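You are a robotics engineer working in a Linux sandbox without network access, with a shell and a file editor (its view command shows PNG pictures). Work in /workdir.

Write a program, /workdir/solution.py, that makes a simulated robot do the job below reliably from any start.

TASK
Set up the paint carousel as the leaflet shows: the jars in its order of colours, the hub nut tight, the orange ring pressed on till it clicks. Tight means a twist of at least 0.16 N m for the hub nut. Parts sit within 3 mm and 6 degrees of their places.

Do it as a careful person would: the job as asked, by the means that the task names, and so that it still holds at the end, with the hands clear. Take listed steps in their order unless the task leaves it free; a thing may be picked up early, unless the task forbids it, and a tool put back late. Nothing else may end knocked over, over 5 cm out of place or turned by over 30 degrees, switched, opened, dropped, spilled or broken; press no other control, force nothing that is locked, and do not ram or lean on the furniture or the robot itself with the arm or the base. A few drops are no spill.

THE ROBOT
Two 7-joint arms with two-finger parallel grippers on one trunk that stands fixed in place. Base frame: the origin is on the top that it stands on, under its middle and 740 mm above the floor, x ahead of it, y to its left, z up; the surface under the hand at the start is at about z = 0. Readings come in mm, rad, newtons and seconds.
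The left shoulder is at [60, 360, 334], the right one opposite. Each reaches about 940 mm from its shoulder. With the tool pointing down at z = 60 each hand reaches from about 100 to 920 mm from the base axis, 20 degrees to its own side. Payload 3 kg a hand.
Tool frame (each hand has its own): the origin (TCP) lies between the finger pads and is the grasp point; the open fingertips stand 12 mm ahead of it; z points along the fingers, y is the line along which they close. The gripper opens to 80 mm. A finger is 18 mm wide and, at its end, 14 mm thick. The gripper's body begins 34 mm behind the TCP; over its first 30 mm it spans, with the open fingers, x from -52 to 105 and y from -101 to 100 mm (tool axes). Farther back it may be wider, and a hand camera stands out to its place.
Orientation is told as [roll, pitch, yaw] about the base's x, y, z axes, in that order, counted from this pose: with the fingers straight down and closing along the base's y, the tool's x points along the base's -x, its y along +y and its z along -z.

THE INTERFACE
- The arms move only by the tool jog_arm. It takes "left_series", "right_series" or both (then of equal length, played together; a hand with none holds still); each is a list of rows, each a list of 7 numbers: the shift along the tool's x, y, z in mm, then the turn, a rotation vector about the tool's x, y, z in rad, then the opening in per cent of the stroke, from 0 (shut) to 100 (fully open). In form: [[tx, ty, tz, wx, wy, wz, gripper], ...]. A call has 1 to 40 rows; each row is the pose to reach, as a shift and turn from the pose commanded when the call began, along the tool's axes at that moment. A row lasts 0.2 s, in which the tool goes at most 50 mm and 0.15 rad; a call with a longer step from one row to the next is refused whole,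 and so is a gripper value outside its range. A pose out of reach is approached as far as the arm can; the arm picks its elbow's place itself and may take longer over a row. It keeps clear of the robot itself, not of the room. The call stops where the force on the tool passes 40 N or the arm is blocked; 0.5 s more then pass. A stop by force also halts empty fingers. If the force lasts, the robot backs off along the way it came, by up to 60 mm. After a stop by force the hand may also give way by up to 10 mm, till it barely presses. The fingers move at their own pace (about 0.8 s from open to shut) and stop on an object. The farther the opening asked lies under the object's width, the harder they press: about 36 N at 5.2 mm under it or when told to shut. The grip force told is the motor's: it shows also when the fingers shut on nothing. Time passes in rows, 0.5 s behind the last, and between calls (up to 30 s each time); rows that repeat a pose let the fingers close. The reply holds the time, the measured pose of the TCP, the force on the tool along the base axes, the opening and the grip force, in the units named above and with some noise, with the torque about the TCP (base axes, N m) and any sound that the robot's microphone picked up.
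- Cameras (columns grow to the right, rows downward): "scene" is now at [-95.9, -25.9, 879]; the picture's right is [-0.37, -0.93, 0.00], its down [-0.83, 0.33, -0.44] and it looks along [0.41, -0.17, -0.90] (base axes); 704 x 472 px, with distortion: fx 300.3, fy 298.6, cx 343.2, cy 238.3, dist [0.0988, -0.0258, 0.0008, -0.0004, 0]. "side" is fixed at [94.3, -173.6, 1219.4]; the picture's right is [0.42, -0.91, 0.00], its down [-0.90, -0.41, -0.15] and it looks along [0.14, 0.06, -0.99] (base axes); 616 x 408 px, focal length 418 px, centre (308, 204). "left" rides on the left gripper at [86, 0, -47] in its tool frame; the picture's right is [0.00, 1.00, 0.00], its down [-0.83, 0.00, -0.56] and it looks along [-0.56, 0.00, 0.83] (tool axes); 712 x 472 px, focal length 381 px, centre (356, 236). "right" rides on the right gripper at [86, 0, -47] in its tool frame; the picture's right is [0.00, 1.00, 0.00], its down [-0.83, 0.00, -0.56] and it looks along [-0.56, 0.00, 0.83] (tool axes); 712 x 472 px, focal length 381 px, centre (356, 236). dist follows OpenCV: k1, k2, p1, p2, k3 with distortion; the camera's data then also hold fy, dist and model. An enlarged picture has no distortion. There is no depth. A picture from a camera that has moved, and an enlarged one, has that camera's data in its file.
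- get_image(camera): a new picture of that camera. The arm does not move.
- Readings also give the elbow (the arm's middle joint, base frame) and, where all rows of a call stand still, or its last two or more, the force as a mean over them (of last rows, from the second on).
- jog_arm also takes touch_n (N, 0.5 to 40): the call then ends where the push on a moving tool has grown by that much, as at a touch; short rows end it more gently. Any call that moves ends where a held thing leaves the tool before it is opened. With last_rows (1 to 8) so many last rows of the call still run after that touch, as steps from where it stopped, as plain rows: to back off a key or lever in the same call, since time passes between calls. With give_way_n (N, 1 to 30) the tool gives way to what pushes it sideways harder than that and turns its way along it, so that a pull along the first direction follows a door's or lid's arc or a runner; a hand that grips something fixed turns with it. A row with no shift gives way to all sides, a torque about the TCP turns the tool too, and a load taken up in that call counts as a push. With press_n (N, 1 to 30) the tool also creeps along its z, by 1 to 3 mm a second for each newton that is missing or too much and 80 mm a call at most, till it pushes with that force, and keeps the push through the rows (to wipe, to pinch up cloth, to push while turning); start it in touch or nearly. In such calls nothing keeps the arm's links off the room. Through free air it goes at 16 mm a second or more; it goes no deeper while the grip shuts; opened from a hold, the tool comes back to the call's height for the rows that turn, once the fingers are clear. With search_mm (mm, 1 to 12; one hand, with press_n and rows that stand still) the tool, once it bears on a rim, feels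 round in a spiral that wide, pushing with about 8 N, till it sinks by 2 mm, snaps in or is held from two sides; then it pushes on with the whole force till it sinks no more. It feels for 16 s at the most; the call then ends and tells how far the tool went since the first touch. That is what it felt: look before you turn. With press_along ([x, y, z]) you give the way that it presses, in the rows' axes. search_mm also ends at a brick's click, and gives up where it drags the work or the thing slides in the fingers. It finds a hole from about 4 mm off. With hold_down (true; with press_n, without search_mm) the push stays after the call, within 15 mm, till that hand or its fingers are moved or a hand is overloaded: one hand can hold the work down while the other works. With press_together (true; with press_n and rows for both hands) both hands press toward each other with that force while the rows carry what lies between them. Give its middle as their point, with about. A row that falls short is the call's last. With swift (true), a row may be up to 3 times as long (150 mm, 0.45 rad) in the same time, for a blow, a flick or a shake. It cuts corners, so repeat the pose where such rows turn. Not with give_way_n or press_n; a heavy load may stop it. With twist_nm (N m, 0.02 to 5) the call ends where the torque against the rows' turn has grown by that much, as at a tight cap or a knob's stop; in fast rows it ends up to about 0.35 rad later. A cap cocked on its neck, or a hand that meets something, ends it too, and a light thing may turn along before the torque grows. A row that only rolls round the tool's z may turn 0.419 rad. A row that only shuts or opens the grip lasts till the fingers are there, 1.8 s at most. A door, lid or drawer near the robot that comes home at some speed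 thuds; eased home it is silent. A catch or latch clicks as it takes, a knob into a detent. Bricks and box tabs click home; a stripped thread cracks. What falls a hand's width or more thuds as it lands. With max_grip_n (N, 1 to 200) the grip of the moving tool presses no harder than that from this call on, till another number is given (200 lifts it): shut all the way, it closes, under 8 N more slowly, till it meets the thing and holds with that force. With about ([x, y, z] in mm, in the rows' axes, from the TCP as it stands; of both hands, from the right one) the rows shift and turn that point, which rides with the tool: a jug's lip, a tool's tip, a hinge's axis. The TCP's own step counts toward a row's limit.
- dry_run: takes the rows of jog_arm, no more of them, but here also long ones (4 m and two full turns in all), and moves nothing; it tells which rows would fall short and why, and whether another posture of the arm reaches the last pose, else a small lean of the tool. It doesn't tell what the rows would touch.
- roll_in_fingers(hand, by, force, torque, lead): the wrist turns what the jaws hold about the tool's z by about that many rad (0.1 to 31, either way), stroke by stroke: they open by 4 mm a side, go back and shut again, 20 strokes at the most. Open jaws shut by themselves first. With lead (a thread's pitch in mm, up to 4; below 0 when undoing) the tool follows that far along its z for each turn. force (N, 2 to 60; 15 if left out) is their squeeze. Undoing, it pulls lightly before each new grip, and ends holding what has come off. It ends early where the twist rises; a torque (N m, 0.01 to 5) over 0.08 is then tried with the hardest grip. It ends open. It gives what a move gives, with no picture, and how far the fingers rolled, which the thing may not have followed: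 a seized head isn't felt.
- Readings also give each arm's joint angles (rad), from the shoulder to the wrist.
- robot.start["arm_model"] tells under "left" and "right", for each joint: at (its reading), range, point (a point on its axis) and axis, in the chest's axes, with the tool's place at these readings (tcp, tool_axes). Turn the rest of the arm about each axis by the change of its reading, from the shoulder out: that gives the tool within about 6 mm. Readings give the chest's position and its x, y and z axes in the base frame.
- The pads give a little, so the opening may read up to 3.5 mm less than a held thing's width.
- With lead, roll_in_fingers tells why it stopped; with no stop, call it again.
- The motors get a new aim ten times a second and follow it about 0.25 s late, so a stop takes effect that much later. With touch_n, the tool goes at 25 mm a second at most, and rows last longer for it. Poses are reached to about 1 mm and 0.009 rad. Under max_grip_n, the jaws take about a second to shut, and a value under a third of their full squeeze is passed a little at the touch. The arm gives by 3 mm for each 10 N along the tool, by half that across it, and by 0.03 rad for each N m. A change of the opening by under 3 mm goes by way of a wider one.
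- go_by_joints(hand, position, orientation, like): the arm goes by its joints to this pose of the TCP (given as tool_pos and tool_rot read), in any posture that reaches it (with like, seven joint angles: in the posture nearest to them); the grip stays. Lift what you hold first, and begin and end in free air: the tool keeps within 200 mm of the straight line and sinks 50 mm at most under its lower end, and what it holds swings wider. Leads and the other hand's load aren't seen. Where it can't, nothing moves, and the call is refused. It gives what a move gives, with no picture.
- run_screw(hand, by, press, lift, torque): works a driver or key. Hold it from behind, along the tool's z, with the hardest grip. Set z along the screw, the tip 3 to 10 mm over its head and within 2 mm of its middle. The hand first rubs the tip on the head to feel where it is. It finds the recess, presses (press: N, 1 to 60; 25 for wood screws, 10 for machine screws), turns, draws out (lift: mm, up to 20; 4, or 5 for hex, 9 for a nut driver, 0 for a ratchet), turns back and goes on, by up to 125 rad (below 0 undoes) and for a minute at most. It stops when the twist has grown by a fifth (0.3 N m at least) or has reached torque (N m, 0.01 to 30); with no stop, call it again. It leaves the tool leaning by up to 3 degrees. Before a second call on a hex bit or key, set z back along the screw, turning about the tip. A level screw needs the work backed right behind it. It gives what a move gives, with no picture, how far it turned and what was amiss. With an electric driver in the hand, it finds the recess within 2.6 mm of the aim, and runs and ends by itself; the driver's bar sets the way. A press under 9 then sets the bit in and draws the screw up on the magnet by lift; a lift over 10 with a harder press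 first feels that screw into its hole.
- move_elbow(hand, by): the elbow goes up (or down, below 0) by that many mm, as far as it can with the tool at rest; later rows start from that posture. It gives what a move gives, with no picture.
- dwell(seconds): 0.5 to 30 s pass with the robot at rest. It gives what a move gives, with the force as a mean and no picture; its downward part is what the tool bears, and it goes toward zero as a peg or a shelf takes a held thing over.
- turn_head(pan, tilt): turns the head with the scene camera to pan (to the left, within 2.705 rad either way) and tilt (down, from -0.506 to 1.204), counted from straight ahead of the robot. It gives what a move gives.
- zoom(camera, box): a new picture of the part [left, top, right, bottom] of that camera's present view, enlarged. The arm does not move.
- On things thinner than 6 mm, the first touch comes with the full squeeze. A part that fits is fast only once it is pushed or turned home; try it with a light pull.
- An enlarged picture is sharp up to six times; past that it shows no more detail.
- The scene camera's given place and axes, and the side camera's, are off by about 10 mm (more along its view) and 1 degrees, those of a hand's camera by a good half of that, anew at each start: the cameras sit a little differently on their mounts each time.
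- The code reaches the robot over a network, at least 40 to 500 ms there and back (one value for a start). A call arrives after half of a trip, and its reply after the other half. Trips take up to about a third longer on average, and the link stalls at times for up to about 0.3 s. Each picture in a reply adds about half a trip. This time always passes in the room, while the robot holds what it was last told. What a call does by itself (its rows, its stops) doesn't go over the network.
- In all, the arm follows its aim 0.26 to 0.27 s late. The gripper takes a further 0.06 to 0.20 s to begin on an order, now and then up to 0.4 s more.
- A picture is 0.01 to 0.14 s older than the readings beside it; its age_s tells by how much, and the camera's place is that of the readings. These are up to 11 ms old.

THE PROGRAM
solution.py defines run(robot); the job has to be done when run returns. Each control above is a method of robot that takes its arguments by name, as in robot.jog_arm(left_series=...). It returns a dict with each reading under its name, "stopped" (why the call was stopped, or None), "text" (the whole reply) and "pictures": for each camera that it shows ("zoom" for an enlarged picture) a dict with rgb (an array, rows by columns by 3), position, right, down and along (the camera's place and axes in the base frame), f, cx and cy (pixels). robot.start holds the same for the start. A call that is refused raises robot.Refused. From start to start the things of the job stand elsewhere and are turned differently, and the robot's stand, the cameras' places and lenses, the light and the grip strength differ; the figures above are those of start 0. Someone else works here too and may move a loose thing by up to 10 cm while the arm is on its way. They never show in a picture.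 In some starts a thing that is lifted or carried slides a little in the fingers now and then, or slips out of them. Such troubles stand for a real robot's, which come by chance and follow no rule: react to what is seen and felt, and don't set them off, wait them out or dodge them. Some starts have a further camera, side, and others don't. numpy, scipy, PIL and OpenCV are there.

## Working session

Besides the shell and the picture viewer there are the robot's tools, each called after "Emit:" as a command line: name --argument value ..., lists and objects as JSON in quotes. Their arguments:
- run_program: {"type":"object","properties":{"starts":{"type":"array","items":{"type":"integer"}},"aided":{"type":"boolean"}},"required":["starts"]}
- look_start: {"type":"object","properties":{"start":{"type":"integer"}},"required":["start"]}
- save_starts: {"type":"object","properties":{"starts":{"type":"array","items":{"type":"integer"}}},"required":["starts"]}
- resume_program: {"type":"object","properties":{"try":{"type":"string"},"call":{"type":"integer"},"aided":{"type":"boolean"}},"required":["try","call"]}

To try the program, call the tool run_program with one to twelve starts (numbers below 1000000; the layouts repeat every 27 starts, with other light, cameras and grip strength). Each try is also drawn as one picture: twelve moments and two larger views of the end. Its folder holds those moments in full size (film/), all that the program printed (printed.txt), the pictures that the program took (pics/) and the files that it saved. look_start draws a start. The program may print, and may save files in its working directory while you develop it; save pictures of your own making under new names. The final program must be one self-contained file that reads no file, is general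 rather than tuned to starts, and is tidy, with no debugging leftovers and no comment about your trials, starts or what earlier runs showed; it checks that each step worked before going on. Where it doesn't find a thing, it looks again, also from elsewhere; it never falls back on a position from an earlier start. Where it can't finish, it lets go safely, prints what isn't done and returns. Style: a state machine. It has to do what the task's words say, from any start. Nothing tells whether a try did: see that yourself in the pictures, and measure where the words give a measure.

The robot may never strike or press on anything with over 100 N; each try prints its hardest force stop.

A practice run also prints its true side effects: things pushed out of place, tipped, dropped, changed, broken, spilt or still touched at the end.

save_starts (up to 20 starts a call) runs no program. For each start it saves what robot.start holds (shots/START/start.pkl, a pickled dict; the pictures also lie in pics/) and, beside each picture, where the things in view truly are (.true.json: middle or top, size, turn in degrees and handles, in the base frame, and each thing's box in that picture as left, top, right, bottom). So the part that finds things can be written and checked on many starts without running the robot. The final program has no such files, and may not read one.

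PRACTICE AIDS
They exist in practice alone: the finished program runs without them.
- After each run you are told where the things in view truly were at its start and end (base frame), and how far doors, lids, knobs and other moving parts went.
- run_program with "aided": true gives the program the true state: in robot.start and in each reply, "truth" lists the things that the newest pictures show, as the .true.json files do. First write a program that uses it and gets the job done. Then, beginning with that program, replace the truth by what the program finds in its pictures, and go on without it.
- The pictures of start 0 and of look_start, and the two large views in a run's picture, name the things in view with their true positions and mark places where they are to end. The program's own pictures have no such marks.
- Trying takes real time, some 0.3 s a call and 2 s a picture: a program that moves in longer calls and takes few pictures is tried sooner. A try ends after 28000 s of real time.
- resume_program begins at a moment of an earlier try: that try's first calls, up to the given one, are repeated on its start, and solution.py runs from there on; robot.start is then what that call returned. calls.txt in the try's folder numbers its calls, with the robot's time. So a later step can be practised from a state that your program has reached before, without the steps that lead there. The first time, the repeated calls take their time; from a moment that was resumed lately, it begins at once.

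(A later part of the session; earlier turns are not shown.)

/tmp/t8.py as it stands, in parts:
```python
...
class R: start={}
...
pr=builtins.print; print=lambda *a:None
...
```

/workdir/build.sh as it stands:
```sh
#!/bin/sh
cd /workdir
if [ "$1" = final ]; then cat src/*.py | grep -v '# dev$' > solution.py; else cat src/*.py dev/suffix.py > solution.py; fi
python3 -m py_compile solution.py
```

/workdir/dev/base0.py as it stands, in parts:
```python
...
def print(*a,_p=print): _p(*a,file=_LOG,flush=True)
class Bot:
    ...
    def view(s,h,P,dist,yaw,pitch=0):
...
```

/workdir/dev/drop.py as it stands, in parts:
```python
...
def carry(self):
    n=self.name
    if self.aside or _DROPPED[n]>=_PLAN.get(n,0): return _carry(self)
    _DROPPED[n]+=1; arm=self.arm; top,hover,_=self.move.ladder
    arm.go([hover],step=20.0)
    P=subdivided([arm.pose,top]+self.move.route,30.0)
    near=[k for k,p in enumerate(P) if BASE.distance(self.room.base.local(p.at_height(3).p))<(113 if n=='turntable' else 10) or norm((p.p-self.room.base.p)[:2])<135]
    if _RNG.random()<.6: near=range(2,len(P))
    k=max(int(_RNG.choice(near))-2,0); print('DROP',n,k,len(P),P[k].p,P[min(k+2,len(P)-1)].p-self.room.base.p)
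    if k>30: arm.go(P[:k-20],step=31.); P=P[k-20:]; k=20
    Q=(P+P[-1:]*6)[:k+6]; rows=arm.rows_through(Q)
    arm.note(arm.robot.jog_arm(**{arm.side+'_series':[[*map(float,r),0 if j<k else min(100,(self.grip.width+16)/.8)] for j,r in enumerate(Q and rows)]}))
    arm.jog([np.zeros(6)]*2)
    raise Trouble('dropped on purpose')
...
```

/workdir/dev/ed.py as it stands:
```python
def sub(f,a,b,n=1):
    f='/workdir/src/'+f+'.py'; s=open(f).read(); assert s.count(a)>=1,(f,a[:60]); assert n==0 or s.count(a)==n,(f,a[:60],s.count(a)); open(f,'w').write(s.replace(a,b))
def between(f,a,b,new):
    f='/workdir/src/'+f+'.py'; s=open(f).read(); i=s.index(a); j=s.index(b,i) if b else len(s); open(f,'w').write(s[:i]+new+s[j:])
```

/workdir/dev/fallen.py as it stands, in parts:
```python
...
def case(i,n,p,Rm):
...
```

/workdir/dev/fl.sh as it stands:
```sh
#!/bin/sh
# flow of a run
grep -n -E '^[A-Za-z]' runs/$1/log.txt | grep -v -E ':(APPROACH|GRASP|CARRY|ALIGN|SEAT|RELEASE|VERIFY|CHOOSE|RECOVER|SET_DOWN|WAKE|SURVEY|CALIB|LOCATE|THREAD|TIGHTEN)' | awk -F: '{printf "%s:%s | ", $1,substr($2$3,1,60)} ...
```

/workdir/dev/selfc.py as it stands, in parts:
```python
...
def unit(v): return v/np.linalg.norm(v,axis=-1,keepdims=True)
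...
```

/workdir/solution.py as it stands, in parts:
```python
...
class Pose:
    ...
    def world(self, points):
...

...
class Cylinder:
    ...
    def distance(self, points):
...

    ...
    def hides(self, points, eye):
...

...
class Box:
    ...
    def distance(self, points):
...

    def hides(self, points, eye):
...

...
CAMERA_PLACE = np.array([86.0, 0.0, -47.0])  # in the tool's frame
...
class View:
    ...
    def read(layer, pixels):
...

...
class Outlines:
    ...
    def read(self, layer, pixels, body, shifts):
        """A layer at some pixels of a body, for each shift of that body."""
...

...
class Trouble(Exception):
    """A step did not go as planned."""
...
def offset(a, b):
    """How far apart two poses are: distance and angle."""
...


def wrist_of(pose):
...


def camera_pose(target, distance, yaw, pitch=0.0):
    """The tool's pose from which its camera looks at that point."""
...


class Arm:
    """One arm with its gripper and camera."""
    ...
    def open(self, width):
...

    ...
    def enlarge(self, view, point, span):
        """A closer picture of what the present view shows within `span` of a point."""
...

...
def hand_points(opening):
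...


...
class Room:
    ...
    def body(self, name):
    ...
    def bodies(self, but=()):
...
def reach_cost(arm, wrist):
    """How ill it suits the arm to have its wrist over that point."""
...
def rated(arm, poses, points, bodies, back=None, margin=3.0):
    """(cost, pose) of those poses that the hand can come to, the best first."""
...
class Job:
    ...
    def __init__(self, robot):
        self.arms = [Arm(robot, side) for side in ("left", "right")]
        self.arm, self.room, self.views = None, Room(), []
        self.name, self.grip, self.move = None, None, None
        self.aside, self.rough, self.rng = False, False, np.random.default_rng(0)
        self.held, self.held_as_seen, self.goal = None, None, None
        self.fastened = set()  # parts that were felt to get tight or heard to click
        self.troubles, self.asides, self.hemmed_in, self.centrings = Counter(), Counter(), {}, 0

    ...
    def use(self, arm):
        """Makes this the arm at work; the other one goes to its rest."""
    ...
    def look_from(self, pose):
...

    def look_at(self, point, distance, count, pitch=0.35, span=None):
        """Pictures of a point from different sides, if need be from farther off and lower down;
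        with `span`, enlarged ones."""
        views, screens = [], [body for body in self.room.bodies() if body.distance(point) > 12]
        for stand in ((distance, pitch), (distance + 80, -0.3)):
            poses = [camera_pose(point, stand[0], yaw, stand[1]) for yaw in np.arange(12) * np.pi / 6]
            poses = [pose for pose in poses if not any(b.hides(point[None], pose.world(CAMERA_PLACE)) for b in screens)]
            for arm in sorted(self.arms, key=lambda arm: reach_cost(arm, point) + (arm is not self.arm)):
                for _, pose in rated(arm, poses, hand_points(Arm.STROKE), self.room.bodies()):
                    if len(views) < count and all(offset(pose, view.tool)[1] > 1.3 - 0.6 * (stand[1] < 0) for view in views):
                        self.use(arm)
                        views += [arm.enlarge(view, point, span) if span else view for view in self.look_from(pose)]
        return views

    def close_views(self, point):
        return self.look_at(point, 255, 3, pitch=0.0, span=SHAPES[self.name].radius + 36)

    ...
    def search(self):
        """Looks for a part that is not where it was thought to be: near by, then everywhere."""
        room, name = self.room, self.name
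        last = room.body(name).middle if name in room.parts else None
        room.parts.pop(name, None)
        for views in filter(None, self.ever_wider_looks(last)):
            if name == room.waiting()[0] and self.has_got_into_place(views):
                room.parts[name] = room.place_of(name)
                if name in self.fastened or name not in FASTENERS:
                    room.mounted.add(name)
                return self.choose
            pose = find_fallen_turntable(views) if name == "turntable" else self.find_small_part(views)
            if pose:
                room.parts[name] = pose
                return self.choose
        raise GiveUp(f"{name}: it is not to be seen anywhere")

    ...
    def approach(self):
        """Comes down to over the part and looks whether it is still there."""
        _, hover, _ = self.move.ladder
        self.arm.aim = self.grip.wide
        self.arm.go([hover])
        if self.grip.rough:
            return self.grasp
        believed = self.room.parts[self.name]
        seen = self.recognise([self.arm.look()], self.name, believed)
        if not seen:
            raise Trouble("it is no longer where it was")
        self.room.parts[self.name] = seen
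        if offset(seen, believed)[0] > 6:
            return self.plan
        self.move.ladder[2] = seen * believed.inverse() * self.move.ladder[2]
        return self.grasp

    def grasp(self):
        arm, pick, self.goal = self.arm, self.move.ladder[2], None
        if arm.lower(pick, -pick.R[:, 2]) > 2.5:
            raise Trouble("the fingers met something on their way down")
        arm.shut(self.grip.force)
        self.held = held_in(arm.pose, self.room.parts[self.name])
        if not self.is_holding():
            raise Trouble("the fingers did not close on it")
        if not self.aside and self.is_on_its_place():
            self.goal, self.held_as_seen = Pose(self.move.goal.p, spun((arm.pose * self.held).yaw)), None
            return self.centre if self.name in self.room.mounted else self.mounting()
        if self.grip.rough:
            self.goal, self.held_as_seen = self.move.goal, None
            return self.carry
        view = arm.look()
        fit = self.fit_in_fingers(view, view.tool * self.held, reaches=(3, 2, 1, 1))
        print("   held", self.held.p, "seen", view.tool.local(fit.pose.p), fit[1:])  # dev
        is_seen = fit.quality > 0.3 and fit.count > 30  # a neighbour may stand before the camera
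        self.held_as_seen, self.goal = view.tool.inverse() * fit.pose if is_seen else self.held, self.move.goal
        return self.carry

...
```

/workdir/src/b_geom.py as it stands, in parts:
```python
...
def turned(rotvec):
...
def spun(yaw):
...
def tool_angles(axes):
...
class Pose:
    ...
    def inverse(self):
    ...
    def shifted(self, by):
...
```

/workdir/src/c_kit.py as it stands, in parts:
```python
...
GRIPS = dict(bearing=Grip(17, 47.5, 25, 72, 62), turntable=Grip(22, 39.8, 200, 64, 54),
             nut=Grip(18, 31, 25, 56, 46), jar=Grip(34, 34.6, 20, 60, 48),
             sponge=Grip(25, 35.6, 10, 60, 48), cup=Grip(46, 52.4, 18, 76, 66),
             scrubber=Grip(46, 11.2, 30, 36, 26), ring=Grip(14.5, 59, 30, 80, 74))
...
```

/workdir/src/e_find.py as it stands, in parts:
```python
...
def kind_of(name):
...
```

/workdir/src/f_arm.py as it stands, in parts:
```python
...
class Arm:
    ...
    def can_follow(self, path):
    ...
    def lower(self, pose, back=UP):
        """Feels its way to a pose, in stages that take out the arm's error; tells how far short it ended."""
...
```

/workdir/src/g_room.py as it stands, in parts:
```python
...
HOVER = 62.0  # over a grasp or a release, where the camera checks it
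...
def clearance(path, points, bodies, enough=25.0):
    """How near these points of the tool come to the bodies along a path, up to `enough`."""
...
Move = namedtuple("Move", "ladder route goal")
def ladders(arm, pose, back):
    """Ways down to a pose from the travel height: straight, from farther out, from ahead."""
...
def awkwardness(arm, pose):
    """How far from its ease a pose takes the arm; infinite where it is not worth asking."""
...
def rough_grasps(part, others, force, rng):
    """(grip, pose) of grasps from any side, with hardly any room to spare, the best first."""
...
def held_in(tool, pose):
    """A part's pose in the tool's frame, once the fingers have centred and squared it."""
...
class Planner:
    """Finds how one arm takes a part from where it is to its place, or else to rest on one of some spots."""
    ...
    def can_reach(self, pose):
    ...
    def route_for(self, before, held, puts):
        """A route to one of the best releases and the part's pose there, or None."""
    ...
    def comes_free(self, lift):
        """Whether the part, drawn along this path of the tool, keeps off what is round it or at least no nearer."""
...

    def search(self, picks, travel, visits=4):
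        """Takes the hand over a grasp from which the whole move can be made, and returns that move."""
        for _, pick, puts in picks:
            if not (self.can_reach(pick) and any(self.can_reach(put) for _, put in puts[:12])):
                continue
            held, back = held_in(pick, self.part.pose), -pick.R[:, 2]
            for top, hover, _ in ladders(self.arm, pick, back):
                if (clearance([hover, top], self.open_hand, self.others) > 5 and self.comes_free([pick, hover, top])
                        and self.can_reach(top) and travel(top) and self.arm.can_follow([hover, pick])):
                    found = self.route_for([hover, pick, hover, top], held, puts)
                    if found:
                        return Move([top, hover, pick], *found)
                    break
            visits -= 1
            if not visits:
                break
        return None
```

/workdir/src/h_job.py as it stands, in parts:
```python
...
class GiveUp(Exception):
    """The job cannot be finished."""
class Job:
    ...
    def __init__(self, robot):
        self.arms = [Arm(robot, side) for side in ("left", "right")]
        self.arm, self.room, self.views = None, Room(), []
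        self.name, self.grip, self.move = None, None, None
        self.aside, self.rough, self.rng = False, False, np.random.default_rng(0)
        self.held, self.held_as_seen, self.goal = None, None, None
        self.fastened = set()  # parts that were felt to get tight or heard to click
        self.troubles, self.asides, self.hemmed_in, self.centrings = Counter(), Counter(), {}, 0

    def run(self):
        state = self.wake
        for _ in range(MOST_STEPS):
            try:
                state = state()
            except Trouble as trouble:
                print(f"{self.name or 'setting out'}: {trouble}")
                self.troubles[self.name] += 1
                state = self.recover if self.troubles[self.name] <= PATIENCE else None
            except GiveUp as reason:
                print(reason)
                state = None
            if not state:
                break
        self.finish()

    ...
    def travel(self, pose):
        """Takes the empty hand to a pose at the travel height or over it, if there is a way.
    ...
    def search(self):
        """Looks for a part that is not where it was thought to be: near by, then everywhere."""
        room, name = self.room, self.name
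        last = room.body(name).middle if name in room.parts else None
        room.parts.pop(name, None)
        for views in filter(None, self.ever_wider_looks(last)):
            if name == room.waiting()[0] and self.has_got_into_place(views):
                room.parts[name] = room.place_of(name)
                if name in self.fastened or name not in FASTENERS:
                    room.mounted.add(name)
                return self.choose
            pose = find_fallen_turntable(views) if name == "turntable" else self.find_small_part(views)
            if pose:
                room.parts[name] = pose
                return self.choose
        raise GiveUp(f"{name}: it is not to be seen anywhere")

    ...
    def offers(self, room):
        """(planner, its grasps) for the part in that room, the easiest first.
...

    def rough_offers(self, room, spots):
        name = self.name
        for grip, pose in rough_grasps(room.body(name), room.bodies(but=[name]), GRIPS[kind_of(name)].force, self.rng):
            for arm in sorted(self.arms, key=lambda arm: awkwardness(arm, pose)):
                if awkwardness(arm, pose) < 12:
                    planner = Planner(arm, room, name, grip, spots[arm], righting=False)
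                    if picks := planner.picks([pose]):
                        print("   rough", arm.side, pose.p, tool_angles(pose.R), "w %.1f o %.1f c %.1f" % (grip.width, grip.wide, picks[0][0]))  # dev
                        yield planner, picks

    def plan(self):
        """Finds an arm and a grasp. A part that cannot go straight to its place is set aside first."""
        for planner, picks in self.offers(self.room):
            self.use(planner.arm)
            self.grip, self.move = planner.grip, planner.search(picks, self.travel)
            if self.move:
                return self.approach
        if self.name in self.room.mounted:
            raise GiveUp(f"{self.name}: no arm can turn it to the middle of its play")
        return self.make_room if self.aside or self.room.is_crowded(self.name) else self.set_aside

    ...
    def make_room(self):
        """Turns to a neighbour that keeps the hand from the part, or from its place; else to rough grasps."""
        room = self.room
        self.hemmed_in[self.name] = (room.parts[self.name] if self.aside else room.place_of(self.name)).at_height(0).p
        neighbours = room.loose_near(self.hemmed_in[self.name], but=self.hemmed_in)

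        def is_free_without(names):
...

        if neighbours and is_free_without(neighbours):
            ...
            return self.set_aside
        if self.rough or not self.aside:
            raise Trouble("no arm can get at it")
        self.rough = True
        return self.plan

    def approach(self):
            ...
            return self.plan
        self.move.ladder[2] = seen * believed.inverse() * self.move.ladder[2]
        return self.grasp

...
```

```bash
cd /workdir && cat > /tmp/e4.py <<'E'
exec(open('dev/ed.py').read())
between('h_job',"    def look_at(self","    def close_views(",'''    def look_at(self, point, distance, count, pitch=0.35, span=None):
        """Pictures of a point from different sides, if need be from farther off and lower down;
        with `span`, enlarged ones. The hands stay ahead of the shoulders, away from the mast."""
        views, screens = [], [body for body in self.room.bodies() if body.distance(point) > 12]
        for away, slope, apart in ((distance, pitch, 1.3), (distance + 80, -0.3, 0.7)):
            poses = [camera_pose(point, away, yaw, slope) for yaw in np.arange(12) * np.pi / 6]
            poses = [pose for pose in poses if min(pose.p[0], wrist_of(pose)[0]) > self.arm.shoulder[0]
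                     and not any(body.hides(point[None], pose.world(CAMERA_PLACE)) for body in screens)]
            for arm in sorted(self.arms, key=lambda arm: reach_cost(arm, point) + (arm is not self.arm)):
                for _, pose in rated(arm, poses, hand_points(Arm.STROKE), self.room.bodies()):
                    if len(views) < count and all(offset(pose, view.tool)[1] > apart for view in views):
                        self.use(arm)
                        views += [arm.enlarge(view, point, span) if span else view for view in self.look_from(pose)]
        return views

''')
sub('h_job','''            if pose:
                room.parts[name] = pose
                return self.choose''','''            if pose:
                room.parts[name], self.just_found = pose, name
                return self.choose''')
sub('h_job','''        if not seen:
            raise Trouble("it is no longer where it was")
        self.room.parts[self.name] = seen
''','''        if not seen:
            if self.just_found == self.name:  # the fingers will tell
                return self.grasp
            raise Trouble("it is no longer where it was")
        self.room.parts[self.name] = seen
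''')
sub('h_job',"        arm, pick, self.goal = self.arm, self.move.ladder[2], None\n","        arm, pick, self.goal, self.just_found = self.arm, self.move.ladder[2], None, None\n")
sub('h_job',"self.name, self.grip, self.move = None, None, None","self.name, self.grip, self.move, self.just_found = None, None, None, None")
E
python3 /tmp/e4.py
python3 - <<'E'
s=open('/workdir/dev/drop.py').read()
s=s.replace("    if _RNG.random()<.6: near=range(2,len(P))\n","")
s=s[:s.index("_PLAN=")]+"_PLAN=dict.fromkeys(('nut','teal','grey','black','sponge','ring') if _S%2 else ('nut','brown','grey','white','cup','scrubber'),1)\n"
open('/workdir/dev/drop.py','w').write(s)
E
./build.sh && cat dev/drop.py >> solution.py; awk 'length>120 && !/# dev$/ {print FILENAME": "FNR": "length}' src/*.py
```

```text
src/e_find.py: 141: 121
src/e_find.py: 445: 124
src/g_room.py: 221: 122
src/h_job.py: 338: 121
src/h_job.py: 381: 121
```

Emit:
run_program --starts '[139,146]' --aided true

```text
start 139: the program ran to its end; ended at 2593 s after 1787 calls; force stops 0; side effects: none; picture: runs/039_start139/film.png
truly, at the start (base frame, mm): thrust bearing middle [168.0, -116.0, 6.0], turned 1.0 degrees; turntable middle [381.0, -368.0, 16.0], turned -81.0 degrees; red paint jar middle [517.0, 146.0, 21.0], turned 47.0 degrees; orange paint jar middle [228.0, 114.0, 21.0], turned -108.0 degrees; yellow paint jar middle [65.0, 222.0, 21.0], turned -100.0 degrees; green paint jar middle [481.0, 411.0, 21.0], turned 31.0 degrees; teal paint jar middle [543.0, 577.0, 21.0], turned -158.0 degrees; blue paint jar middle [345.0, 465.0, 21.0], turned -17.0 degrees; purple paint jar middle [300.0, 281.0, 21.0], turned 169.0 degrees; pink paint jar middle [407.0, 409.0, 21.0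], turned 170.0 degrees; brown paint jar middle [394.0, 232.0, 21.0], turned -27.0 degrees; black paint jar middle [338.0, 344.0, 21.0], turned 19.0 degrees; grey paint jar middle [568.0, 425.0, 21.0], turned 96.0 degrees; white paint jar middle [644.0, 186.0, 21.0], turned -169.0 degrees; rinse cup middle [492.0, -28.0, 28.0], turned -27.0 degrees; blotting block middle [503.0, 267.0, 13.0], turned 68.0 degrees
truly, at the end (base frame, mm): thrust bearing middle [369.0, 90.0, 51.0], turned -143.0 degrees; turntable middle [370.0, 90.0, 73.0], turned -86.0 degrees; red paint jar middle [282.0, 84.0, 83.0], turned 45.0 degrees; orange paint jar middle [297.0, 41.0, 83.0], turned 153.0 degrees; yellow paint jar middle [331.0, 11.0, 83.0], turned -82.0 degrees; green paint jar middle [376.0, 3.0, 83.0], turned 34.0 degrees; teal paint jar middle [418.0, 17.0, 83.0], turned 148.0 degrees; blue paint jar middle [449.0, 51.0, 83.0], turned -120.0 degrees; purple paint jar middle [458.0, 96.0, 83.0], turned -7.0 degrees; pink paint jar middle [443.0, 139.0, 83.0], turned 86.0 degrees; brown paint jar middle [409.0, 169.0, 83.0], turned 22.0 degrees; black paint jar middle [353.0, 185.0, 20.0], turned 17.0 degrees; grey paint jar middle [568.0, 425.0, 21.0], turned 96.0 degrees; white paint jar middle [644.0, 186.0, 21.0], turned -169.0 degrees; rinse cup middle [492.0, -28.0, 28.0], turned -27.0 degrees; blotting block middle [480.0, 340.0, 13.0], turned 90.0 degrees
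CRASH tation=tool_angles(pose.R).tolist()))
                                      ^^^^^^^^^^^^^^^^^^^^^^^^^^^^^^^^^^^^^^^^^
  File "solution.py", line 2257, in call
    if _tm.time()-_T0>3300: raise RuntimeError('WATCHDOG')
                            ^^^^^^^^^^^^^^^^^^^^^^^^^^^^^^
RuntimeError: WATCHDOG

left: ['black', 'grey', 'white', 'sponge', 'cup', 'scrubber', 'ring'] {'bearing': 1, 'nut': 1, 'teal': 1, 'pink': 1, 'black': 8}

start 146: the program ran to its end; ended at 1998 s after 1444 calls; force stops 0; side effects: none; picture: runs/039_start146/film.png
truly, at the start (base frame, mm): thrust bearing middle [199.0, -20.0, 6.0], turned 51.0 degrees; turntable middle [341.0, -262.0, 16.0], turned 140.0 degrees; red paint jar middle [284.0, 318.0, 21.0], turned 10.0 degrees; orange paint jar middle [595.0, 356.0, 21.0], turned 145.0 degrees; yellow paint jar middle [207.0, 134.0, 21.0], turned -86.0 degrees; green paint jar middle [460.0, 384.0, 21.0], turned -62.0 degrees; teal paint jar middle [94.0, 490.0, 21.0], turned 156.0 degrees; blue paint jar middle [489.0, 240.0, 21.0], turned 1.0 degrees; purple paint jar middle [417.0, 662.0, 21.0], turned -78.0 degrees; pink paint jar middle [529.0, 309.0, 21.0], turned 74.0 degrees; brown paint jar middle [389.0, 355.0, 21.0], turned -65.0 degrees; grey paint jar middle [195.0, 259.0, 21.0], turned -123.0 degrees; white paint jar middle [578.0, 661.0, 21.0], turned 49.0 degrees; rinse cup middle [477.0, 9.0, 28.0], turned -61.0 degrees; brush scrubber middle [343.0, 534.0, 24.0], turned -80.0 degrees; blotting block middle [280.0, 449.0, 13.0], turned 8.0 degrees
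truly, at the end (base frame, mm): thrust bearing middle [370.0, 190.0, 51.0], turned 95.0 degrees; turntable middle [370.0, 189.0, 73.0], turned -93.0 degrees; red paint jar middle [283.0, 194.0, 83.0], turned 8.0 degrees; orange paint jar middle [292.0, 150.0, 83.0], turned 82.0 degrees; yellow paint jar middle [322.0, 116.0, 83.0], turned 0.0 degrees; green paint jar middle [366.0, 102.0, 83.0], turned -140.0 degrees; teal paint jar middle [410.0, 111.0, 83.0], turned -56.0 degrees; blue paint jar middle [445.0, 142.0, 83.0], turned -32.0 degrees; purple paint jar middle [458.0, 184.0, 83.0], turned -156.0 degrees; pink paint jar middle [448.0, 230.0, 83.0], turned 103.0 degrees; brown paint jar middle [418.0, 263.0, 83.0], turned 116.0 degrees; black paint jar middle [374.0, 277.0, 83.0], turned 116.0 degrees; grey paint jar middle [-51.0, 192.0, 18.0], turned 153.0 degrees; white paint jar middle [578.0, 661.0, 21.0], turned 49.0 degrees; rinse cup middle [477.0, 9.0, 28.0], turned -61.0 degrees; brush scrubber middle [343.0, 534.0, 24.0], turned -80.0 degrees
left: ['grey', 'white', 'sponge', 'cup', 'scrubber', 'ring'] {'nut': 1, 'brown': 1, 'black': 1, 'grey': 14}
```

```bash
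cd /workdir && ./build.sh; dev/fl.sh 039_start139 3500; dev/fl.sh 039_start146 3000; grep -n "rough\|DROP" runs/039_*/log.txt | cut -c1-150 | head -40
```

```text
35:P bearing | 53:bearing the left arm was stopped | 56:SEARCH bearing | 78:P bearing | 111:P orange | 147:P yellow | 202:P scrubber | 234:P turntable | 268:P nut | 284:DROP nut 22 38 [321.85 154.51 185.  ] [-40.84  55.68 185.  ] | 287:nut dropped on purpose | 290:SEARCH nut | 316:P nut | 344:SEARCH nut | 367:P nut | 448:P red | 487:P orange | 522:P yellow | 557:P green | 592:P teal | 608:DROP teal 19 25 [484.81 107.94 185.  ] [ 81.14 -27.94 185.   | 611:teal dropped on purpose | 614:SEARCH teal | 647:P teal | 676:SEARCH teal | 698:P teal | 733:P blue | 771:P purple | 810:P pink | 820:pink it is no longer where it was | 823:SEARCH pink | 844:P pink | 878:P brown | 913:P black | 929:DROP black 8 11 [364.12 207.6  185.  ] [ -6.06  87.77 158.   | 932:black dropped on purpose | 935:SEARCH black | 1040:P black | 1041:MAKE_ROOM black | 1042:P black | 1096:MAKE_ROOM black | 1098:P sponge | 1129:P black | 1130:MAKE_ROOM black | 1131:P black | 1181:MAKE_ROOM black | 1183:black no arm can get at it | 1186:SEARCH black | 1227:P black | 1228:P black | 1229:MAKE_ROOM black | 1230:P black | 1275:MAKE_ROOM black | 1277:black no arm can get at it | 1280:SEARCH black | 1336:P black | 1337:MAKE_ROOM black | 1338:P black | 1404:MAKE_ROOM black | 1406:black no arm can get at it | 1409:SEARCH black | 1513:P black | 1514:MAKE_ROOM black | 1515:P black | 1559:MAKE_ROOM black | 1561:black no arm can get at it | 1564:SEARCH black | 1682:P black | 1683:MAKE_ROOM black | 1684:P black | 1730:MAKE_ROOM black | 1732:black no arm can get at it | 1735:SEARCH black | 1843:P black | 1850:MAKE_ROOM black | 1851:P black | 1884:MAKE_ROOM black |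 1886:black no arm can get at it | 1889:SEARCH black | 1992:P black | 1993:MAKE_ROOM black | 1994:P black | 2039:MAKE_ROOM black | 2041:black no arm can get at it | 2044:SEARCH black | 2162:P black | 2163:MAKE_ROOM black | 2164:P black | 2230:Traceback (most recent call last) | 2262:RuntimeError WATCHDOG | 2264:END calls 1787 dry 889 | 

35:P bearing | 67:P nut | 99:P red | 134:P teal | 168:P blue | 200:P grey | 236:P turntable | 270:P nut | 286:DROP nut 19 23 [356.03 170.3  185.  ] [  0.   0. 185.] | 289:nut dropped on purpose | 292:SEARCH nut | 321:P nut | 353:SEARCH nut | 377:P nut | 405:SEARCH nut | 428:P nut | 511:P red | 546:P orange | 583:P yellow | 621:P green | 658:P teal | 695:P blue | 730:P purple | 765:P pink | 800:P brown | 816:DROP brown 8 12 [409.94 286.6  185.  ] [ 46.64  74.63 185.   | 819:brown dropped on purpose | 822:SEARCH brown | 848:P brown | 849:MAKE_ROOM brown | 850:P brown | 870:SEARCH brown | 891:P brown | 918:SEARCH brown | 939:P brown | 973:P black | 1057:P black | 1065:black the left arm fell short of its aim | 1068:SEARCH black | 1093:P black | 1130:P grey | 1149:DROP grey 7 16 [312.67  65.02 185.  ] [-52.54 -66.47 185.  ] | 1152:grey dropped on purpose | 1155:SEARCH grey | 1189:P grey | 1190:MAKE_ROOM grey | 1191:P grey | 1253:MAKE_ROOM grey | 1255:grey no arm can get at it | 1258:SEARCH grey | 1289:P grey | 1290:MAKE_ROOM grey | 1291:P grey | 1353:MAKE_ROOM grey | 1355:grey no arm can get at it | 1358:SEARCH grey | 1369:P grey | 1370:MAKE_ROOM grey | 1371:P grey | 1433:MAKE_ROOM grey | 1435:grey no arm can get at it | 1438:SEARCH grey | 1469:P grey | 1470:MAKE_ROOM grey | 1471:P grey | 1533:MAKE_ROOM grey | 1535:grey no arm can get at it | 1538:SEARCH grey | 1549:P grey | 1550:MAKE_ROOM grey | 1551:P grey | 1613:MAKE_ROOM grey | 1615:grey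 no arm can get at it | 1618:SEARCH grey | 1649:P grey | 1650:MAKE_ROOM grey | 1651:P grey | 1713:MAKE_ROOM grey | 1715:grey no arm can get at it | 1718:SEARCH grey | 1729:P grey | 1730:MAKE_ROOM grey | 1731:P grey | 1793:MAKE_ROOM grey | 1795:grey no arm can get at it | 1798:SEARCH grey | 1829:P grey | 1830:MAKE_ROOM grey | 1831:P grey | 1893:MAKE_ROOM grey | 1895:grey no arm can get at it | 1898:SEARCH grey | 1929:P grey | 1930:MAKE_ROOM grey | 1931:P grey | 1993:MAKE_ROOM grey | 1995:grey no arm can get at it | 1998:SEARCH grey | 2029:P grey | 2030:MAKE_ROOM grey | 2031:P grey | 2093:MAKE_ROOM grey | 2095:grey no arm can get at it | 2098:SEARCH grey | 2129:P grey | 2130:MAKE_ROOM grey | 2131:P grey | 2193:MAKE_ROOM grey | 2195:grey no arm can get at it | 2198:SEARCH grey | 2209:P grey | 2210:MAKE_ROOM grey | 2211:P grey | 2273:MAKE_ROOM grey | 2275:grey no arm can get at it | 2278:SEARCH grey | 2289:P grey | 2290:MAKE_ROOM grey | 2291:P grey | 2353:MAKE_ROOM grey | 2355:grey no arm can get at it | 2358:SEARCH grey | 2369:grey no arm can take it to its place | 2370:FINISH grey | 2372:Not done grey, white, sponge, cup, scrubber, ring | 2373:END calls 1439 dry 719 | 

runs/039_start139/log.txt:284:DROP nut 22 38 [321.85 154.51 185.  ] [-40.84  55.68 185.  ]
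runs/039_start139/log.txt:608:DROP teal 19 25 [484.81 107.94 185.  ] [ 81.14 -27.94 185.  ]
runs/039_start139/log.txt:929:DROP black 8 11 [364.12 207.6  185.  ] [ -6.06  87.77 158.  ]
runs/039_start139/log.txt:1043:   rough left [351.84 195.09  24.61] [0.07 0.99 1.87] w 36.2 o 51.2 c 39.7
runs/039_start139/log.txt:1045:   rough right [352.96 184.55  27.79] [-0.08  0.92  1.64] w 36.0 o 49.2 c 38.5
runs/039_start139/log.txt:1048:   rough left [352.96 184.55  27.79] [-0.08  0.92  1.64] w 36.0 o 49.2 c 47.0
runs/039_start139/log.txt:1050:   rough left [353.25 187.68  25.95] [0.14 0.93 1.85] w 36.0 o 49.1 c 48.9
runs/039_start139/log.txt:1052:   rough right [352.28 193.4   23.47] [0.01 1.   1.89] w 36.5 o 54.1 c 21.5
runs/039_start139/log.txt:1054:   rough left [352.49 188.93  23.85] [0.05 0.89 1.67] w 35.9 o 46.5 c 73.0
runs/039_start139/log.txt:1056:   rough left [352.34 191.89  24.94] [0.05 0.89 1.67] w 35.9 o 44.9 c 35.5
runs/039_start139/log.txt:1058:   rough right [351.74 195.04  23.72] [0.01 1.   1.89] w 36.5 o 48.7 c 20.8
runs/039_start139/log.txt:1060:   rough left [351.86 199.45  24.55] [-0.07 -0.55 -1.44] w 35.7 o 47.2 c 70.9
runs/039_start139/log.txt:1061:   rough right [351.86 199.45  24.55] [-0.07 -0.55 -1.44] w 35.7 o 47.2 c 72.6
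runs/039_start139/log.txt:1064:   rough right [352.42 196.58  21.2 ] [-0.01  0.74  1.6 ] w 35.2 o 52.5 c 30.8
runs/039_start139/log.txt:1066:   rough left [352.42 196.58  21.2 ] [-0.01  0.74  1.6 ] w 35.2 o 52.5 c 36.6
runs/039_start139/log.txt:1067:   rough left [351.25 197.72  26.24] [0.07 0.99 1.87] w 36.2 o 52.3 c 39.1
runs/039_start139/log.txt:1068:   rough right [350.34 201.22  22.92] [-0.1   0.74  1.67] w 35.7 o 51.4 c 19.7
runs/039_start139/log.txt:1070:   rough left [350.34 201.22  22.92] [-0.1   0.74  1.67] w 35.7 o 51.4 c 28.0
runs/039_start139/log.txt:1072:   rough left [351.96 198.3   25.08] [0.08 0.92 1.68] w 35.7 o 47.1 c 35.4
runs/039_start139/log.txt:1073:   rough right [350.09 192.51  27.48] [-0.33  0.85  1.56] w 35.7 o 53.1 c 23.6
runs/039_start139/log.txt:1075:   rough right [350.52 196.53  27.68] [-0.19  0.88  1.55] w 36.0 o 53.7 c 21.1
runs/039_start139/log.txt:1077:   rough left [350.52 196.53  27.68] [-0.19  0.88  1.55] w 36.0 o 53.7 c 32.0
runs/039_start139/log.txt:1079:   rough right [353.72 183.39  27.75] [0.08 0.9  1.82] w 35.5 o 45.9 c 75.0
runs/039_start139/log.txt:1081:   rough left [353.72 183.39  27.75] [0.08 0.9  1.82] w 35.5 o 45.9 c 83.5
runs/039_start139/log.txt:1083:   rough right [352.55 192.1   26.65] [-0.01  0.74  1.6 ] w 35.2 o 50.8 c 31.4
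runs/039_start139/log.txt:1085:   rough left [352.55 192.1   26.65] [-0.01  0.74  1.6 ] w 35.2 o 50.8 c 36.7
runs/039_start139/log.txt:1086:   rough left [351.66 201.29  21.14] [0.05 0.89 1.67] w 35.9 o 47.8 c 35.0
runs/039_start139/log.txt:1087:   rough right [350.72 198.47  24.02] [-0.19  0.88  1.55] w 36.0 o 45.1 c 20.0
runs/039_start139/log.txt:1089:   rough left [350.72 198.47  24.02] [-0.19  0.88  1.55] w 36.0 o 45.1 c 36.8
runs/039_start139/log.txt:1090:   rough right [350.7  200.68  24.5 ] [-0.09  0.48  1.58] w 35.9 o 52.5 c 52.5
runs/039_start139/log.txt:1092:   rough left [350.7  200.68  24.5 ] [-0.09  0.48  1.58] w 35.9 o 52.5 c 58.4
runs/039_start139/log.txt:1093:   rough left [353.24 188.48  27.31] [0.14 0.93 1.85] w 36.0 o 43.8 c 39.5
runs/039_start139/log.txt:1095:   rough left [351.82 200.64  24.34] [0.08 0.92 1.68] w 35.7 o 49.0 c 34.9
runs/039_start139/log.txt:1097:   rough left [351.95 194.95  21.28] [0.02 0.94 1.77] w 36.0 o 47.9 c 37.0
runs/039_start139/log.txt:1132:   rough left [352.38 188.11  26.35] [-0.21  0.99  1.46] w 36.2 o 47.1 c 43.6
runs/039_start139/log.txt:1134:   rough left [352.65 189.07  22.44] [0.04 0.99 1.77] w 34.8 o 51.5 c 44.4
runs/039_start139/log.txt:1136:   rough right [352.15 192.04  26.45] [0.08 0.91 1.86] w 35.5 o 52.2 c 23.7
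runs/039_start139/log.txt:1140:   rough left [352.15 192.04  26.45] [0.08 0.91 1.86] w 35.5 o 52.2 c 43.1
runs/039_start139/log.txt:1141:   rough right [350.58 191.51  26.06] [-0.16  0.86  1.86] w 36.9 o 54.6 c 54.0
runs/039_start139/log.txt:1143:   rough left [351.75 194.44  22.54] [0.04 0.99 1.77] w 34.8 o 49.5 c 41.5
```

```bash
cd /workdir && sed -n 1036,1062p runs/039_start139/log.txt | cut -c1-230; echo; sed -n 1186,1253p runs/039_start146/log.txt | cut -c1-200 | head -24;  sed -n 1192,1253p runs/039_start146/log.txt | grep rough | cut -c10-70 | tail -20; echo;  sed -n 846,870p runs/039_start146/log.txt | cut -c1-170
```

```text
    pic 157 left ('TRUE', [353.0, 185.0, 20.0], 17.0, 81, 'in tool', [-108.0, -3.7, 232.8])
    pic 158 left ('TRUE', [353.0, 185.0, 20.0], 17.0, 81, 'in tool', [-108.0, -3.7, 232.8])
   examine [356. 191.  21.] -> [353.2 185.3  19.6] [ 0.14 -0.97  0.19] q 0.61 n 215 [0.63 0.44] | 1.4:0.61 1.4:0.59 1.6:0.50 1.6:0.39
CHOOSE black real 1540
PLAN black real 1540
MAKE_ROOM black real 1541
PLAN black real 1541
   rough left [351.84 195.09  24.61] [0.07 0.99 1.87] w 36.2 o 51.2 c 39.7
    dry 1 fall short: row 1 (row 1: joint 4 at its end (1 is at the shoulder); short by 198.0 mm and 2.339 rad; another posture of the arm reaches the last pose)
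   rough right [352.96 184.55  27.79] [-0.08  0.92  1.64] w 36.0 o 49.2 c 38.5
    797 1327.7 go_ l 0  [301.2, 779.7, 409.5] [0.0, -0.005, 1.049] F [-0.7, 0.4, -0.7] Mz -0.05 o 80.1 q3 1.061
    dry 1 fall short: row 1 (row 1: the arm would meet the robot's body; short by 232.0 mm and 1.134 rad; another posture of the arm reaches the last pose)
   rough left [352.96 184.55  27.79] [-0.08  0.92  1.64] w 36.0 o 49.2 c 47.0
    dry 1 fall short: row 1 (row 1: the arm would meet the robot's body; short by 182.0 mm and 0.977 rad; another posture of the arm reaches the last pose)
   rough left [353.25 187.68  25.95] [0.14 0.93 1.85] w 36.0 o 49.1 c 48.9
    dry 1 fall short: row 1 (row 1: the arm would meet the robot's body; short by 193.0 mm and 1.03 rad; another posture of the arm reaches the last pose)
   rough right [352.28 193.4   23.47] [0.01 1.   1.89] w 36.5 o 54.1 c 21.5
    dry 1 fall short: row 1 (row 1: the arm would meet the robot's body; short by 244.0 mm and 1.187 rad; another posture of the arm reaches the last pose)
   rough left [352.49 188.93  23.85] [0.05 0.89 1.67] w 35.9 o 46.5 c 73.0
    dry 1 fall short: row 1 (row 1: the arm would meet the robot's body; short by 173.0 mm and 0.925 rad; another posture of the arm reaches the last pose)
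   rough left [352.34 191.89  24.94] [0.05 0.89 1.67] w 35.9 o 44.9 c 35.5
    dry 1 fall short: row 1 (row 1: the arm would meet the robot's body; short by 186.0 mm and 0.995 rad; another posture of the arm reaches the last pose)
   rough right [351.74 195.04  23.72] [0.01 1.   1.89] w 36.5 o 48.7 c 20.8
    dry 1 fall short: row 1 (row 1: the arm would meet the robot's body; short by 244.0 mm and 1.187 rad; another posture of the arm reaches the last pose)
   rough left [351.86 199.45  24.55] [-0.07 -0.55 -1.44] w 35.7 o 47.2 c 70.9
   rough right [351.86 199.45  24.55] [-0.07 -0.55 -1.44] w 35.7 o 47.2 c 72.6
    dry 1 fall short: row 1 (row 1: the arm would meet the robot's body; short by 141.0 mm and 0.105 rad; another posture of the arm reaches the last pose)

    pic 155 right ('TRUE', [-51.0, 192.0, 18.0], 153.0, 88, 'in tool', [-104.2, 1.9, 229.4])
   examine [-49. 194.  18.] -> [-50.4 191.9  17.5] [-0.  1.  0.] q 0.74 n 135 [0.73 0.03] | 1.6:0.74 1.6:0.70 1.6:0.63 1.6:0.61
CHOOSE grey real 1653
PLAN grey real 1653
MAKE_ROOM grey real 1653
PLAN grey real 1653
   rough right [-44.48 192.21  21.23] [0.01 0.05 0.07] w 42.1 o 58.3 c 13.9
    dry 1 fall short: row 1 (row 1: the arm would meet the robot's body; short by 190.0 mm and 1.972 rad; no clear posture reaches the last pose from here; it does with the tool turned by [0.401, -0.3
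   rough right [-44.36 192.22  21.16] [0.01 0.05 0.07] w 42.1 o 57.2 c 13.9
    dry 1 fall short: row 1 (row 1: the arm would meet the robot's body; short by 189.0 mm and 1.972 rad; no clear posture reaches the last pose from here; it does with the tool turned by [0.401, -0.3
   rough right [-55.56 191.82  24.49] [-0.03 -0.29  3.1 ] w 42.1 o 58.8 c 37.1
    dry 1 fall short: row 1 (row 1: the arm would meet the robot's body; short by 69.0 mm and 0.122 rad; no clear posture reaches the last pose from here)
   rough right [-53.94 191.82  24.42] [-0.04  0.01  3.1 ] w 42.1 o 59.5 c 11.4
    dry 1 fall short: row 1 (row 1: the arm would meet the robot's body; short by 177.0 mm and 0.401 rad; no clear posture reaches the last pose from here; it does with the tool turned by [0.524, -0.0
   rough right [-53.54 191.58  19.5 ] [0.01 0.05 0.07] w 42.1 o 55.6 c 14.0
    dry 1 fall short: row 1 (row 1: the arm would meet the robot's body; short by 199.0 mm and 2.025 rad; no clear posture reaches the last pose from here; it does with the tool turned by [0.524, 0.03
   rough right [-48.95 191.94  20.05] [ 0.04  0.04 -3.09] w 42.1 o 54.0 c 11.7
    dry 1 fall short: row 1 (row 1: the arm would meet the robot's body; short by 173.0 mm and 0.471 rad; no clear posture reaches the last pose from here; it does with the tool turned by [0.524, 0.01
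   rough right [-46.87 191.47  26.96] [-0.02  0.33  3.08] w 42.1 o 60.0 c 13.8
    dry 1 fall short: row 1 (row 1: the arm would meet the robot's body; short by 196.0 mm and 0.628 rad; no clear posture reaches the last pose from here; it does with the tool turned by [0.489, -0.0
   rough left [-46.87 191.47  26.96] [-0.02  0.33  3.08] w 42.1 o 60.0 c 20.5
    939 1373.9 go_ r 0  [301.4, -780.2, 410.1] [0.0, 0.002, -1.047] F [0.3, -0.4, 0.5] Mz 0.0 o 80.2 q3 1.07
    dry 1 fall short: row 1 (row 1: the arm would meet the robot's body; short by 474.0 mm and 1.239 rad; no clear posture reaches the last pose from here; it does with the tool turned by [0.489, -0.0
   rough right [-54.86 191.42  25.59] [-0.05  0.15 -3.11] w 42.1 o 57.7 c 12.3
right [-48.03 192.06  21.03] [-0.03 -0.05  0.03] w 42.0 o 58.
right [-42.67 191.36  20.05] [-0.06  0.05  3.09] w 42.1 o 53.
left [-42.67 191.36  20.05] [-0.06  0.05  3.09] w 42.1 o 53.0
right [-54.21 191.54  23.51] [-0.05  0.15 -3.11] w 42.1 o 56.
left [-54.21 191.54  23.51] [-0.05  0.15 -3.11] w 42.1 o 56.6
right [-59.16 191.79  21.96] [-0.03 -0.05  0.03] w 42.0 o 55.
right [-51.87 191.99  20.52] [0.   0.04 0.1 ] w 42.2 o 56.0 c
right [-40.51 191.72  21.23] [-0.02  0.09  3.11] w 42.0 o 57.
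right [-49.65 192.47  24.05] [0.12 0.07 3.11] w 42.3 o 58.5 c
right [-53.61 191.7   27.2 ] [-0.04  0.01  3.1 ] w 42.1 o 57.
right [-56.91 191.79  24.33] [-0.08  0.16  3.06] w 42.2 o 59.
left [-56.91 191.79  24.33] [-0.08  0.16  3.06] w 42.2 o 59.0
right [-41.95 192.38  19.27] [ 0.01 -0.07  0.09] w 42.2 o 54.
right [-56.44 191.88  22.73] [-0.08  0.16  3.06] w 42.2 o 56.
left [-56.44 191.88  22.73] [-0.08  0.16  3.06] w 42.2 o 56.1
right [-47.45 192.15  23.19] [0.06 0.21 3.13] w 42.1 o 52.2 c
left [-47.45 192.15  23.19] [0.06 0.21 3.13] w 42.1 o 52.2 c 
right [-59.91 191.87  23.3 ] [-0.01 -0.17 -0.01] w 42.0 o 57.
right [-55.05 192.01  22.66] [-0.02  0.33  3.08] w 42.1 o 55.
left [-55.05 192.01  22.66] [-0.02  0.33  3.08] w 42.1 o 55.6

   examine [383. 430.  18.] -> [383.3 429.8  17.5] [-0.22 -0.97  0.  ] q 0.77 n 403 [0.83 0.15] | 1.6:0.77 1.6:0.66 1.6:0.57 1.6:0.56
CHOOSE brown real 1219
PLAN brown real 1219
MAKE_ROOM brown real 1220
PLAN brown real 1220
   rough left [378.85 430.79  21.69] [-0.   -0.11 -0.21] w 42.0 o 57.1 c 11.0
    649 1039.8 go_ l 0  [372.2, 432.5, 184.4] [-0.007, -0.106, -0.213] F [0.0, -0.2, 0.1] Mz -0.04 o 79.9 q3 -0.056
APPROACH brown real 1229
    652 1041.8 jog l 4  [373.2, 432.3, 84.0] [0.003, -0.108, -0.216] F [-0.9, -1.0, -0.1] Mz 0.0 o 57.5 q3 -0.052
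GRASP brown real 1231
    653 1044.0 jog l 5 {'touch_n': 4} [375.2, 431.9, 51.6] [-0.007, -0.114, -0.21] F [0.2, 0.3, 0.5] Mz -0.01 o 57.5 q3 0.161
    654 1045.7 jog l 5 {'touch_n': 4} [376.7, 430.8, 34.7] [-0.002, -0.103, -0.211] F [0.4, 0.9, 0.1] Mz -0.03 o 57.5 q3 0.248
    655 1048.0 jog l 8 {'touch_n': 4} [380.3, 431.5, 21.6] [0.002, -0.112, -0.211] F [0.1, 0.3, 0.2] Mz 0.01 o 57.5 q3 0.22
    656 1049.9 jog l 2 {'max_grip_n': 20} [380.1, 431.5, 21.4] [0.002, -0.112, -0.22] F [-0.2, 0.0, 0.5] Mz -0.03 o 42.0 q3 0.22
CARRY brown real 1237
    657 1053.2 jog l 5 {'touch_n': 12} [371.9, 432.2, 83.1] [-0.007, -0.11, -0.208] F [0.1, -0.4, -0.6] Mz -0.02 o 42.0 q3 -0.075
    658 1060.6 jog l 33  [525.1, 340.2, 82.8] [-0.005, -0.112, -3.136] F [-1.0, 0.5, -0.2] Mz 0.01 o 41.7 q3 -0.14
SET_DOWN brown real 1251
    659 1062.8 jog l 5 {'touch_n': 4} [523.0, 338.3, 50.5] [0.004, -0.111, 3.129] F [0.6, 0.8, -0.6] Mz -0.04 o 41.7 q3 -0.108
    660 1064.5 jog l 5 {'touch_n': 4} [524.6, 339.0, 33.1] [0.012, -0.112, 3.137] F [-1.6, 0.0, -0.6] Mz -0.01 o 41.7 q3 -0.087
    661 1066.8 jog l 8 {'touch_n': 4} [522.8, 339.4, 21.4] [0.004, -0.111, 3.138] F [0.4, 0.2, 0.4] Mz -0.02 o 41.7 q3 -0.087 stopped in row 8 (left hand): the force on t
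RELEASE brown real 1259
    662 1067.9 jog l 1  [522.8, 339.4, 21.3] [0.004, -0.113, 3.138] F [-0.2, -0.1, 0.2] Mz 0.01 o 64.8 q3 -0.086
    663 1069.8 jog l 6  [522.8, 339.2, 82.9] [0.004, -0.111, 3.138] F [0.5, 0.8, -0.2] Mz 0.0 o 64.8 q3 -0.105
SEARCH brown real 1262
```

```bash
cd /workdir && cat > /tmp/t51.py <<'E'
import sys; sys.argv=['x']
exec(open('/workdir/dev/fallen.py').read().split("if __name__")[0])
j=case(2,'black',np.array([-16.8,95.3,19.6])-21*np.array([.14,-.97,.19]),spun(np.arctan2(-.97,.14))@turned([0,1.38,0])); pr(j.room.base.p)
j.aside=j.rough=True; t=time.time()
for pl,picks in j.offers(j.room):
    c,pick,puts=picks[0]
    if hasattr(pl,'ways_out'): pr(pl.arm.side,tool_angles(pick.R),len(list(pl.ways_out(pick))),end=' | ')
    else: pr([bool(pl.comes_free([pick,h,t])) for t,h,_ in ladders(pl.arm,pick,-pick.R[:,2])].count(True),end=' ')
pr(time.time()-t)
E
python3 /tmp/t51.py
cat > /tmp/e5.py <<'E'
exec(open('dev/ed.py').read())
s=open('src/g_room.py').read(); s=s[:s.index("    def search(self, picks")]+'''    def ways_out(self, pick):
        """The clear ladders to a grasp: along the fingers or, for a part that lies under something, nearly level."""
        along = -pick.R[:, 2]
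        for back in (along, unit(along * [1, 1, 0.1])) if self.grip.rough else (along,):
            if back is along or clearance([pick, pick.shifted(HOVER * back)], self.open_hand, self.others) > 0.5:
                yield from ([top, hover, pick] for top, hover, _ in ladders(self.arm, pick, back)
                            if clearance([hover, top], self.open_hand, self.others) > 5
                            and self.comes_free([pick, hover, top]))

    def search(self, picks, travel, visits=4):
        """Takes the hand over a grasp from which the whole move can be made, and returns that move."""
        able = ((pick, puts) for _, pick, puts in picks
                if self.can_reach(pick) and any(self.can_reach(put) for _, put in puts[:12]))
        for pick, puts in itertools.islice(able, visits):
            for top, hover, _ in self.ways_out(pick):
                if self.can_reach(top) and travel(top) and self.arm.can_follow([hover, pick]):
                    found = self.route_for([hover, pick, hover, top], held_in(pick, self.part.pose), puts)
                    if found:
                        return Move([top, hover, pick], *found)
                    break
        return None
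'''
open('src/g_room.py','w').write(s)
between('h_job',"    def rough_offers(","    def plan(self):",'''    def rough_offers(self, room, spots):
        name, offered = self.name, {arm: [] for arm in self.arms}
        for grip, pose in rough_grasps(room.body(name), room.bodies(but=[name]), GRIPS[kind_of(name)].force, self.rng):
            for arm in sorted(self.arms, key=lambda arm: awkwardness(arm, pose)):
                if awkwardness(arm, pose) < 14 and all(offset(pose, other)[1] > 0.2 for other in offered[arm]):
                    planner = Planner(arm, room, name, grip, spots[arm], righting=False)
                    if (picks := planner.picks([pose])) and any(planner.ways_out(pose)):
                        print("   rough", arm.side, pose.p, tool_angles(pose.R), "w %.1f o %.1f c %.1f" % (grip.width, grip.wide, picks[0][0]))  # dev
                        offered[arm].append(pose)
                        yield planner, picks

''')
sub('h_job','''        arm, pick, self.goal, self.just_found = self.arm, self.move.ladder[2], None, None
        if arm.lower(pick, -pick.R[:, 2]) > 2.5:''','''        arm, (_, hover, pick) = self.arm, self.move.ladder
        self.goal, self.just_found = None, None
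        if arm.lower(pick, unit(hover.p - pick.p)) > 2.5:''')
sub('h_job','''        self.move.ladder[2] = seen * believed.inverse() * self.move.ladder[2]
''','''        self.move.ladder[1:] = [seen * believed.inverse() * pose for pose in self.move.ladder[1:]]
''')
sub('h_job','''        if self.rough or not self.aside:
            raise Trouble("no arm can get at it")
''','''        if self.rough or not self.aside:
            self.dead_ends[self.name] += 1
            raise (Trouble if self.dead_ends[self.name] < 4 else GiveUp)("no arm can get at it")
''')
sub('h_job','''        self.troubles, self.asides, self.hemmed_in, self.centrings = Counter(), Counter(), {}, 0''','''        self.hemmed_in, self.centrings = {}, 0
        self.troubles, self.asides, self.dead_ends = Counter(), Counter(), Counter()''')
sub('h_job','''                print(reason)
''','''                print(f"{self.name}: {reason}")
''')
s=open('src/h_job.py').read()
s=s.replace('GiveUp(f"{name}: ','GiveUp("').replace('GiveUp(f"{self.name}: ','GiveUp("'); open('src/h_job.py','w').write(s)
E
python3 /tmp/e5.py; grep -n "GiveUp" src/h_job.py; python3 /tmp/t51.py
```

```text
[365.    89.78   0.  ]
0 0 0 0 0 0 0 0 0 0 0 0 0 0 0 0 0 0 0 0 0 0 0 0 0 0 0 0 0 0 13.82651162147522
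13:class GiveUp(Exception):
39:            except GiveUp as reason:
305:        raise GiveUp("it is not to be seen anywhere")
365:            raise GiveUp("no arm can turn it to the middle of its play")
373:            raise GiveUp("no arm can take it to its place")
391:            raise (Trouble if self.dead_ends[self.name] < 4 else GiveUp)("no arm can get at it")
[365.    89.78   0.  ]
right [-0.19  0.88  1.55] 3 | left [-0.19  0.88  1.55] 3 | right [0.07 0.99 1.87] 3 | left [0.07 0.99 1.87] 3 | right [-0.02  0.59  1.77] 3 | left [-0.02  0.59  1.77] 3 | right [0.16 0.75 1.79] 3 | left [0.16 0.75 1.79] 3 | right [0.1  0.86 2.07] 3 | left [0.1  0.86 2.07] 3 | right [-0.13  0.82  1.38] 3 | left [-0.13  0.82  1.38] 3 | right [0.13 0.66 2.03] 3 | left [0.13 0.66 2.03] 3 | right [-0.16  0.69  1.85] 3 | right [-0.21  0.98  1.88] 3 | left [0.13 0.93 1.66] 3 | right [0.23 0.45 1.79] 3 | left [0.23 0.45 1.79] 3 | right [-0.04  0.38  1.65] 3 | left [-0.04  0.38  1.65] 3 | left [0.02 1.04 1.36] 3 | right [-0.37  1.02  1.57] 3 | right [0.04 0.55 1.53] 3 | left [0.04 0.55 1.53] 3 | left [0.43 0.77 1.8 ] 3 | 21.150799989700317
```

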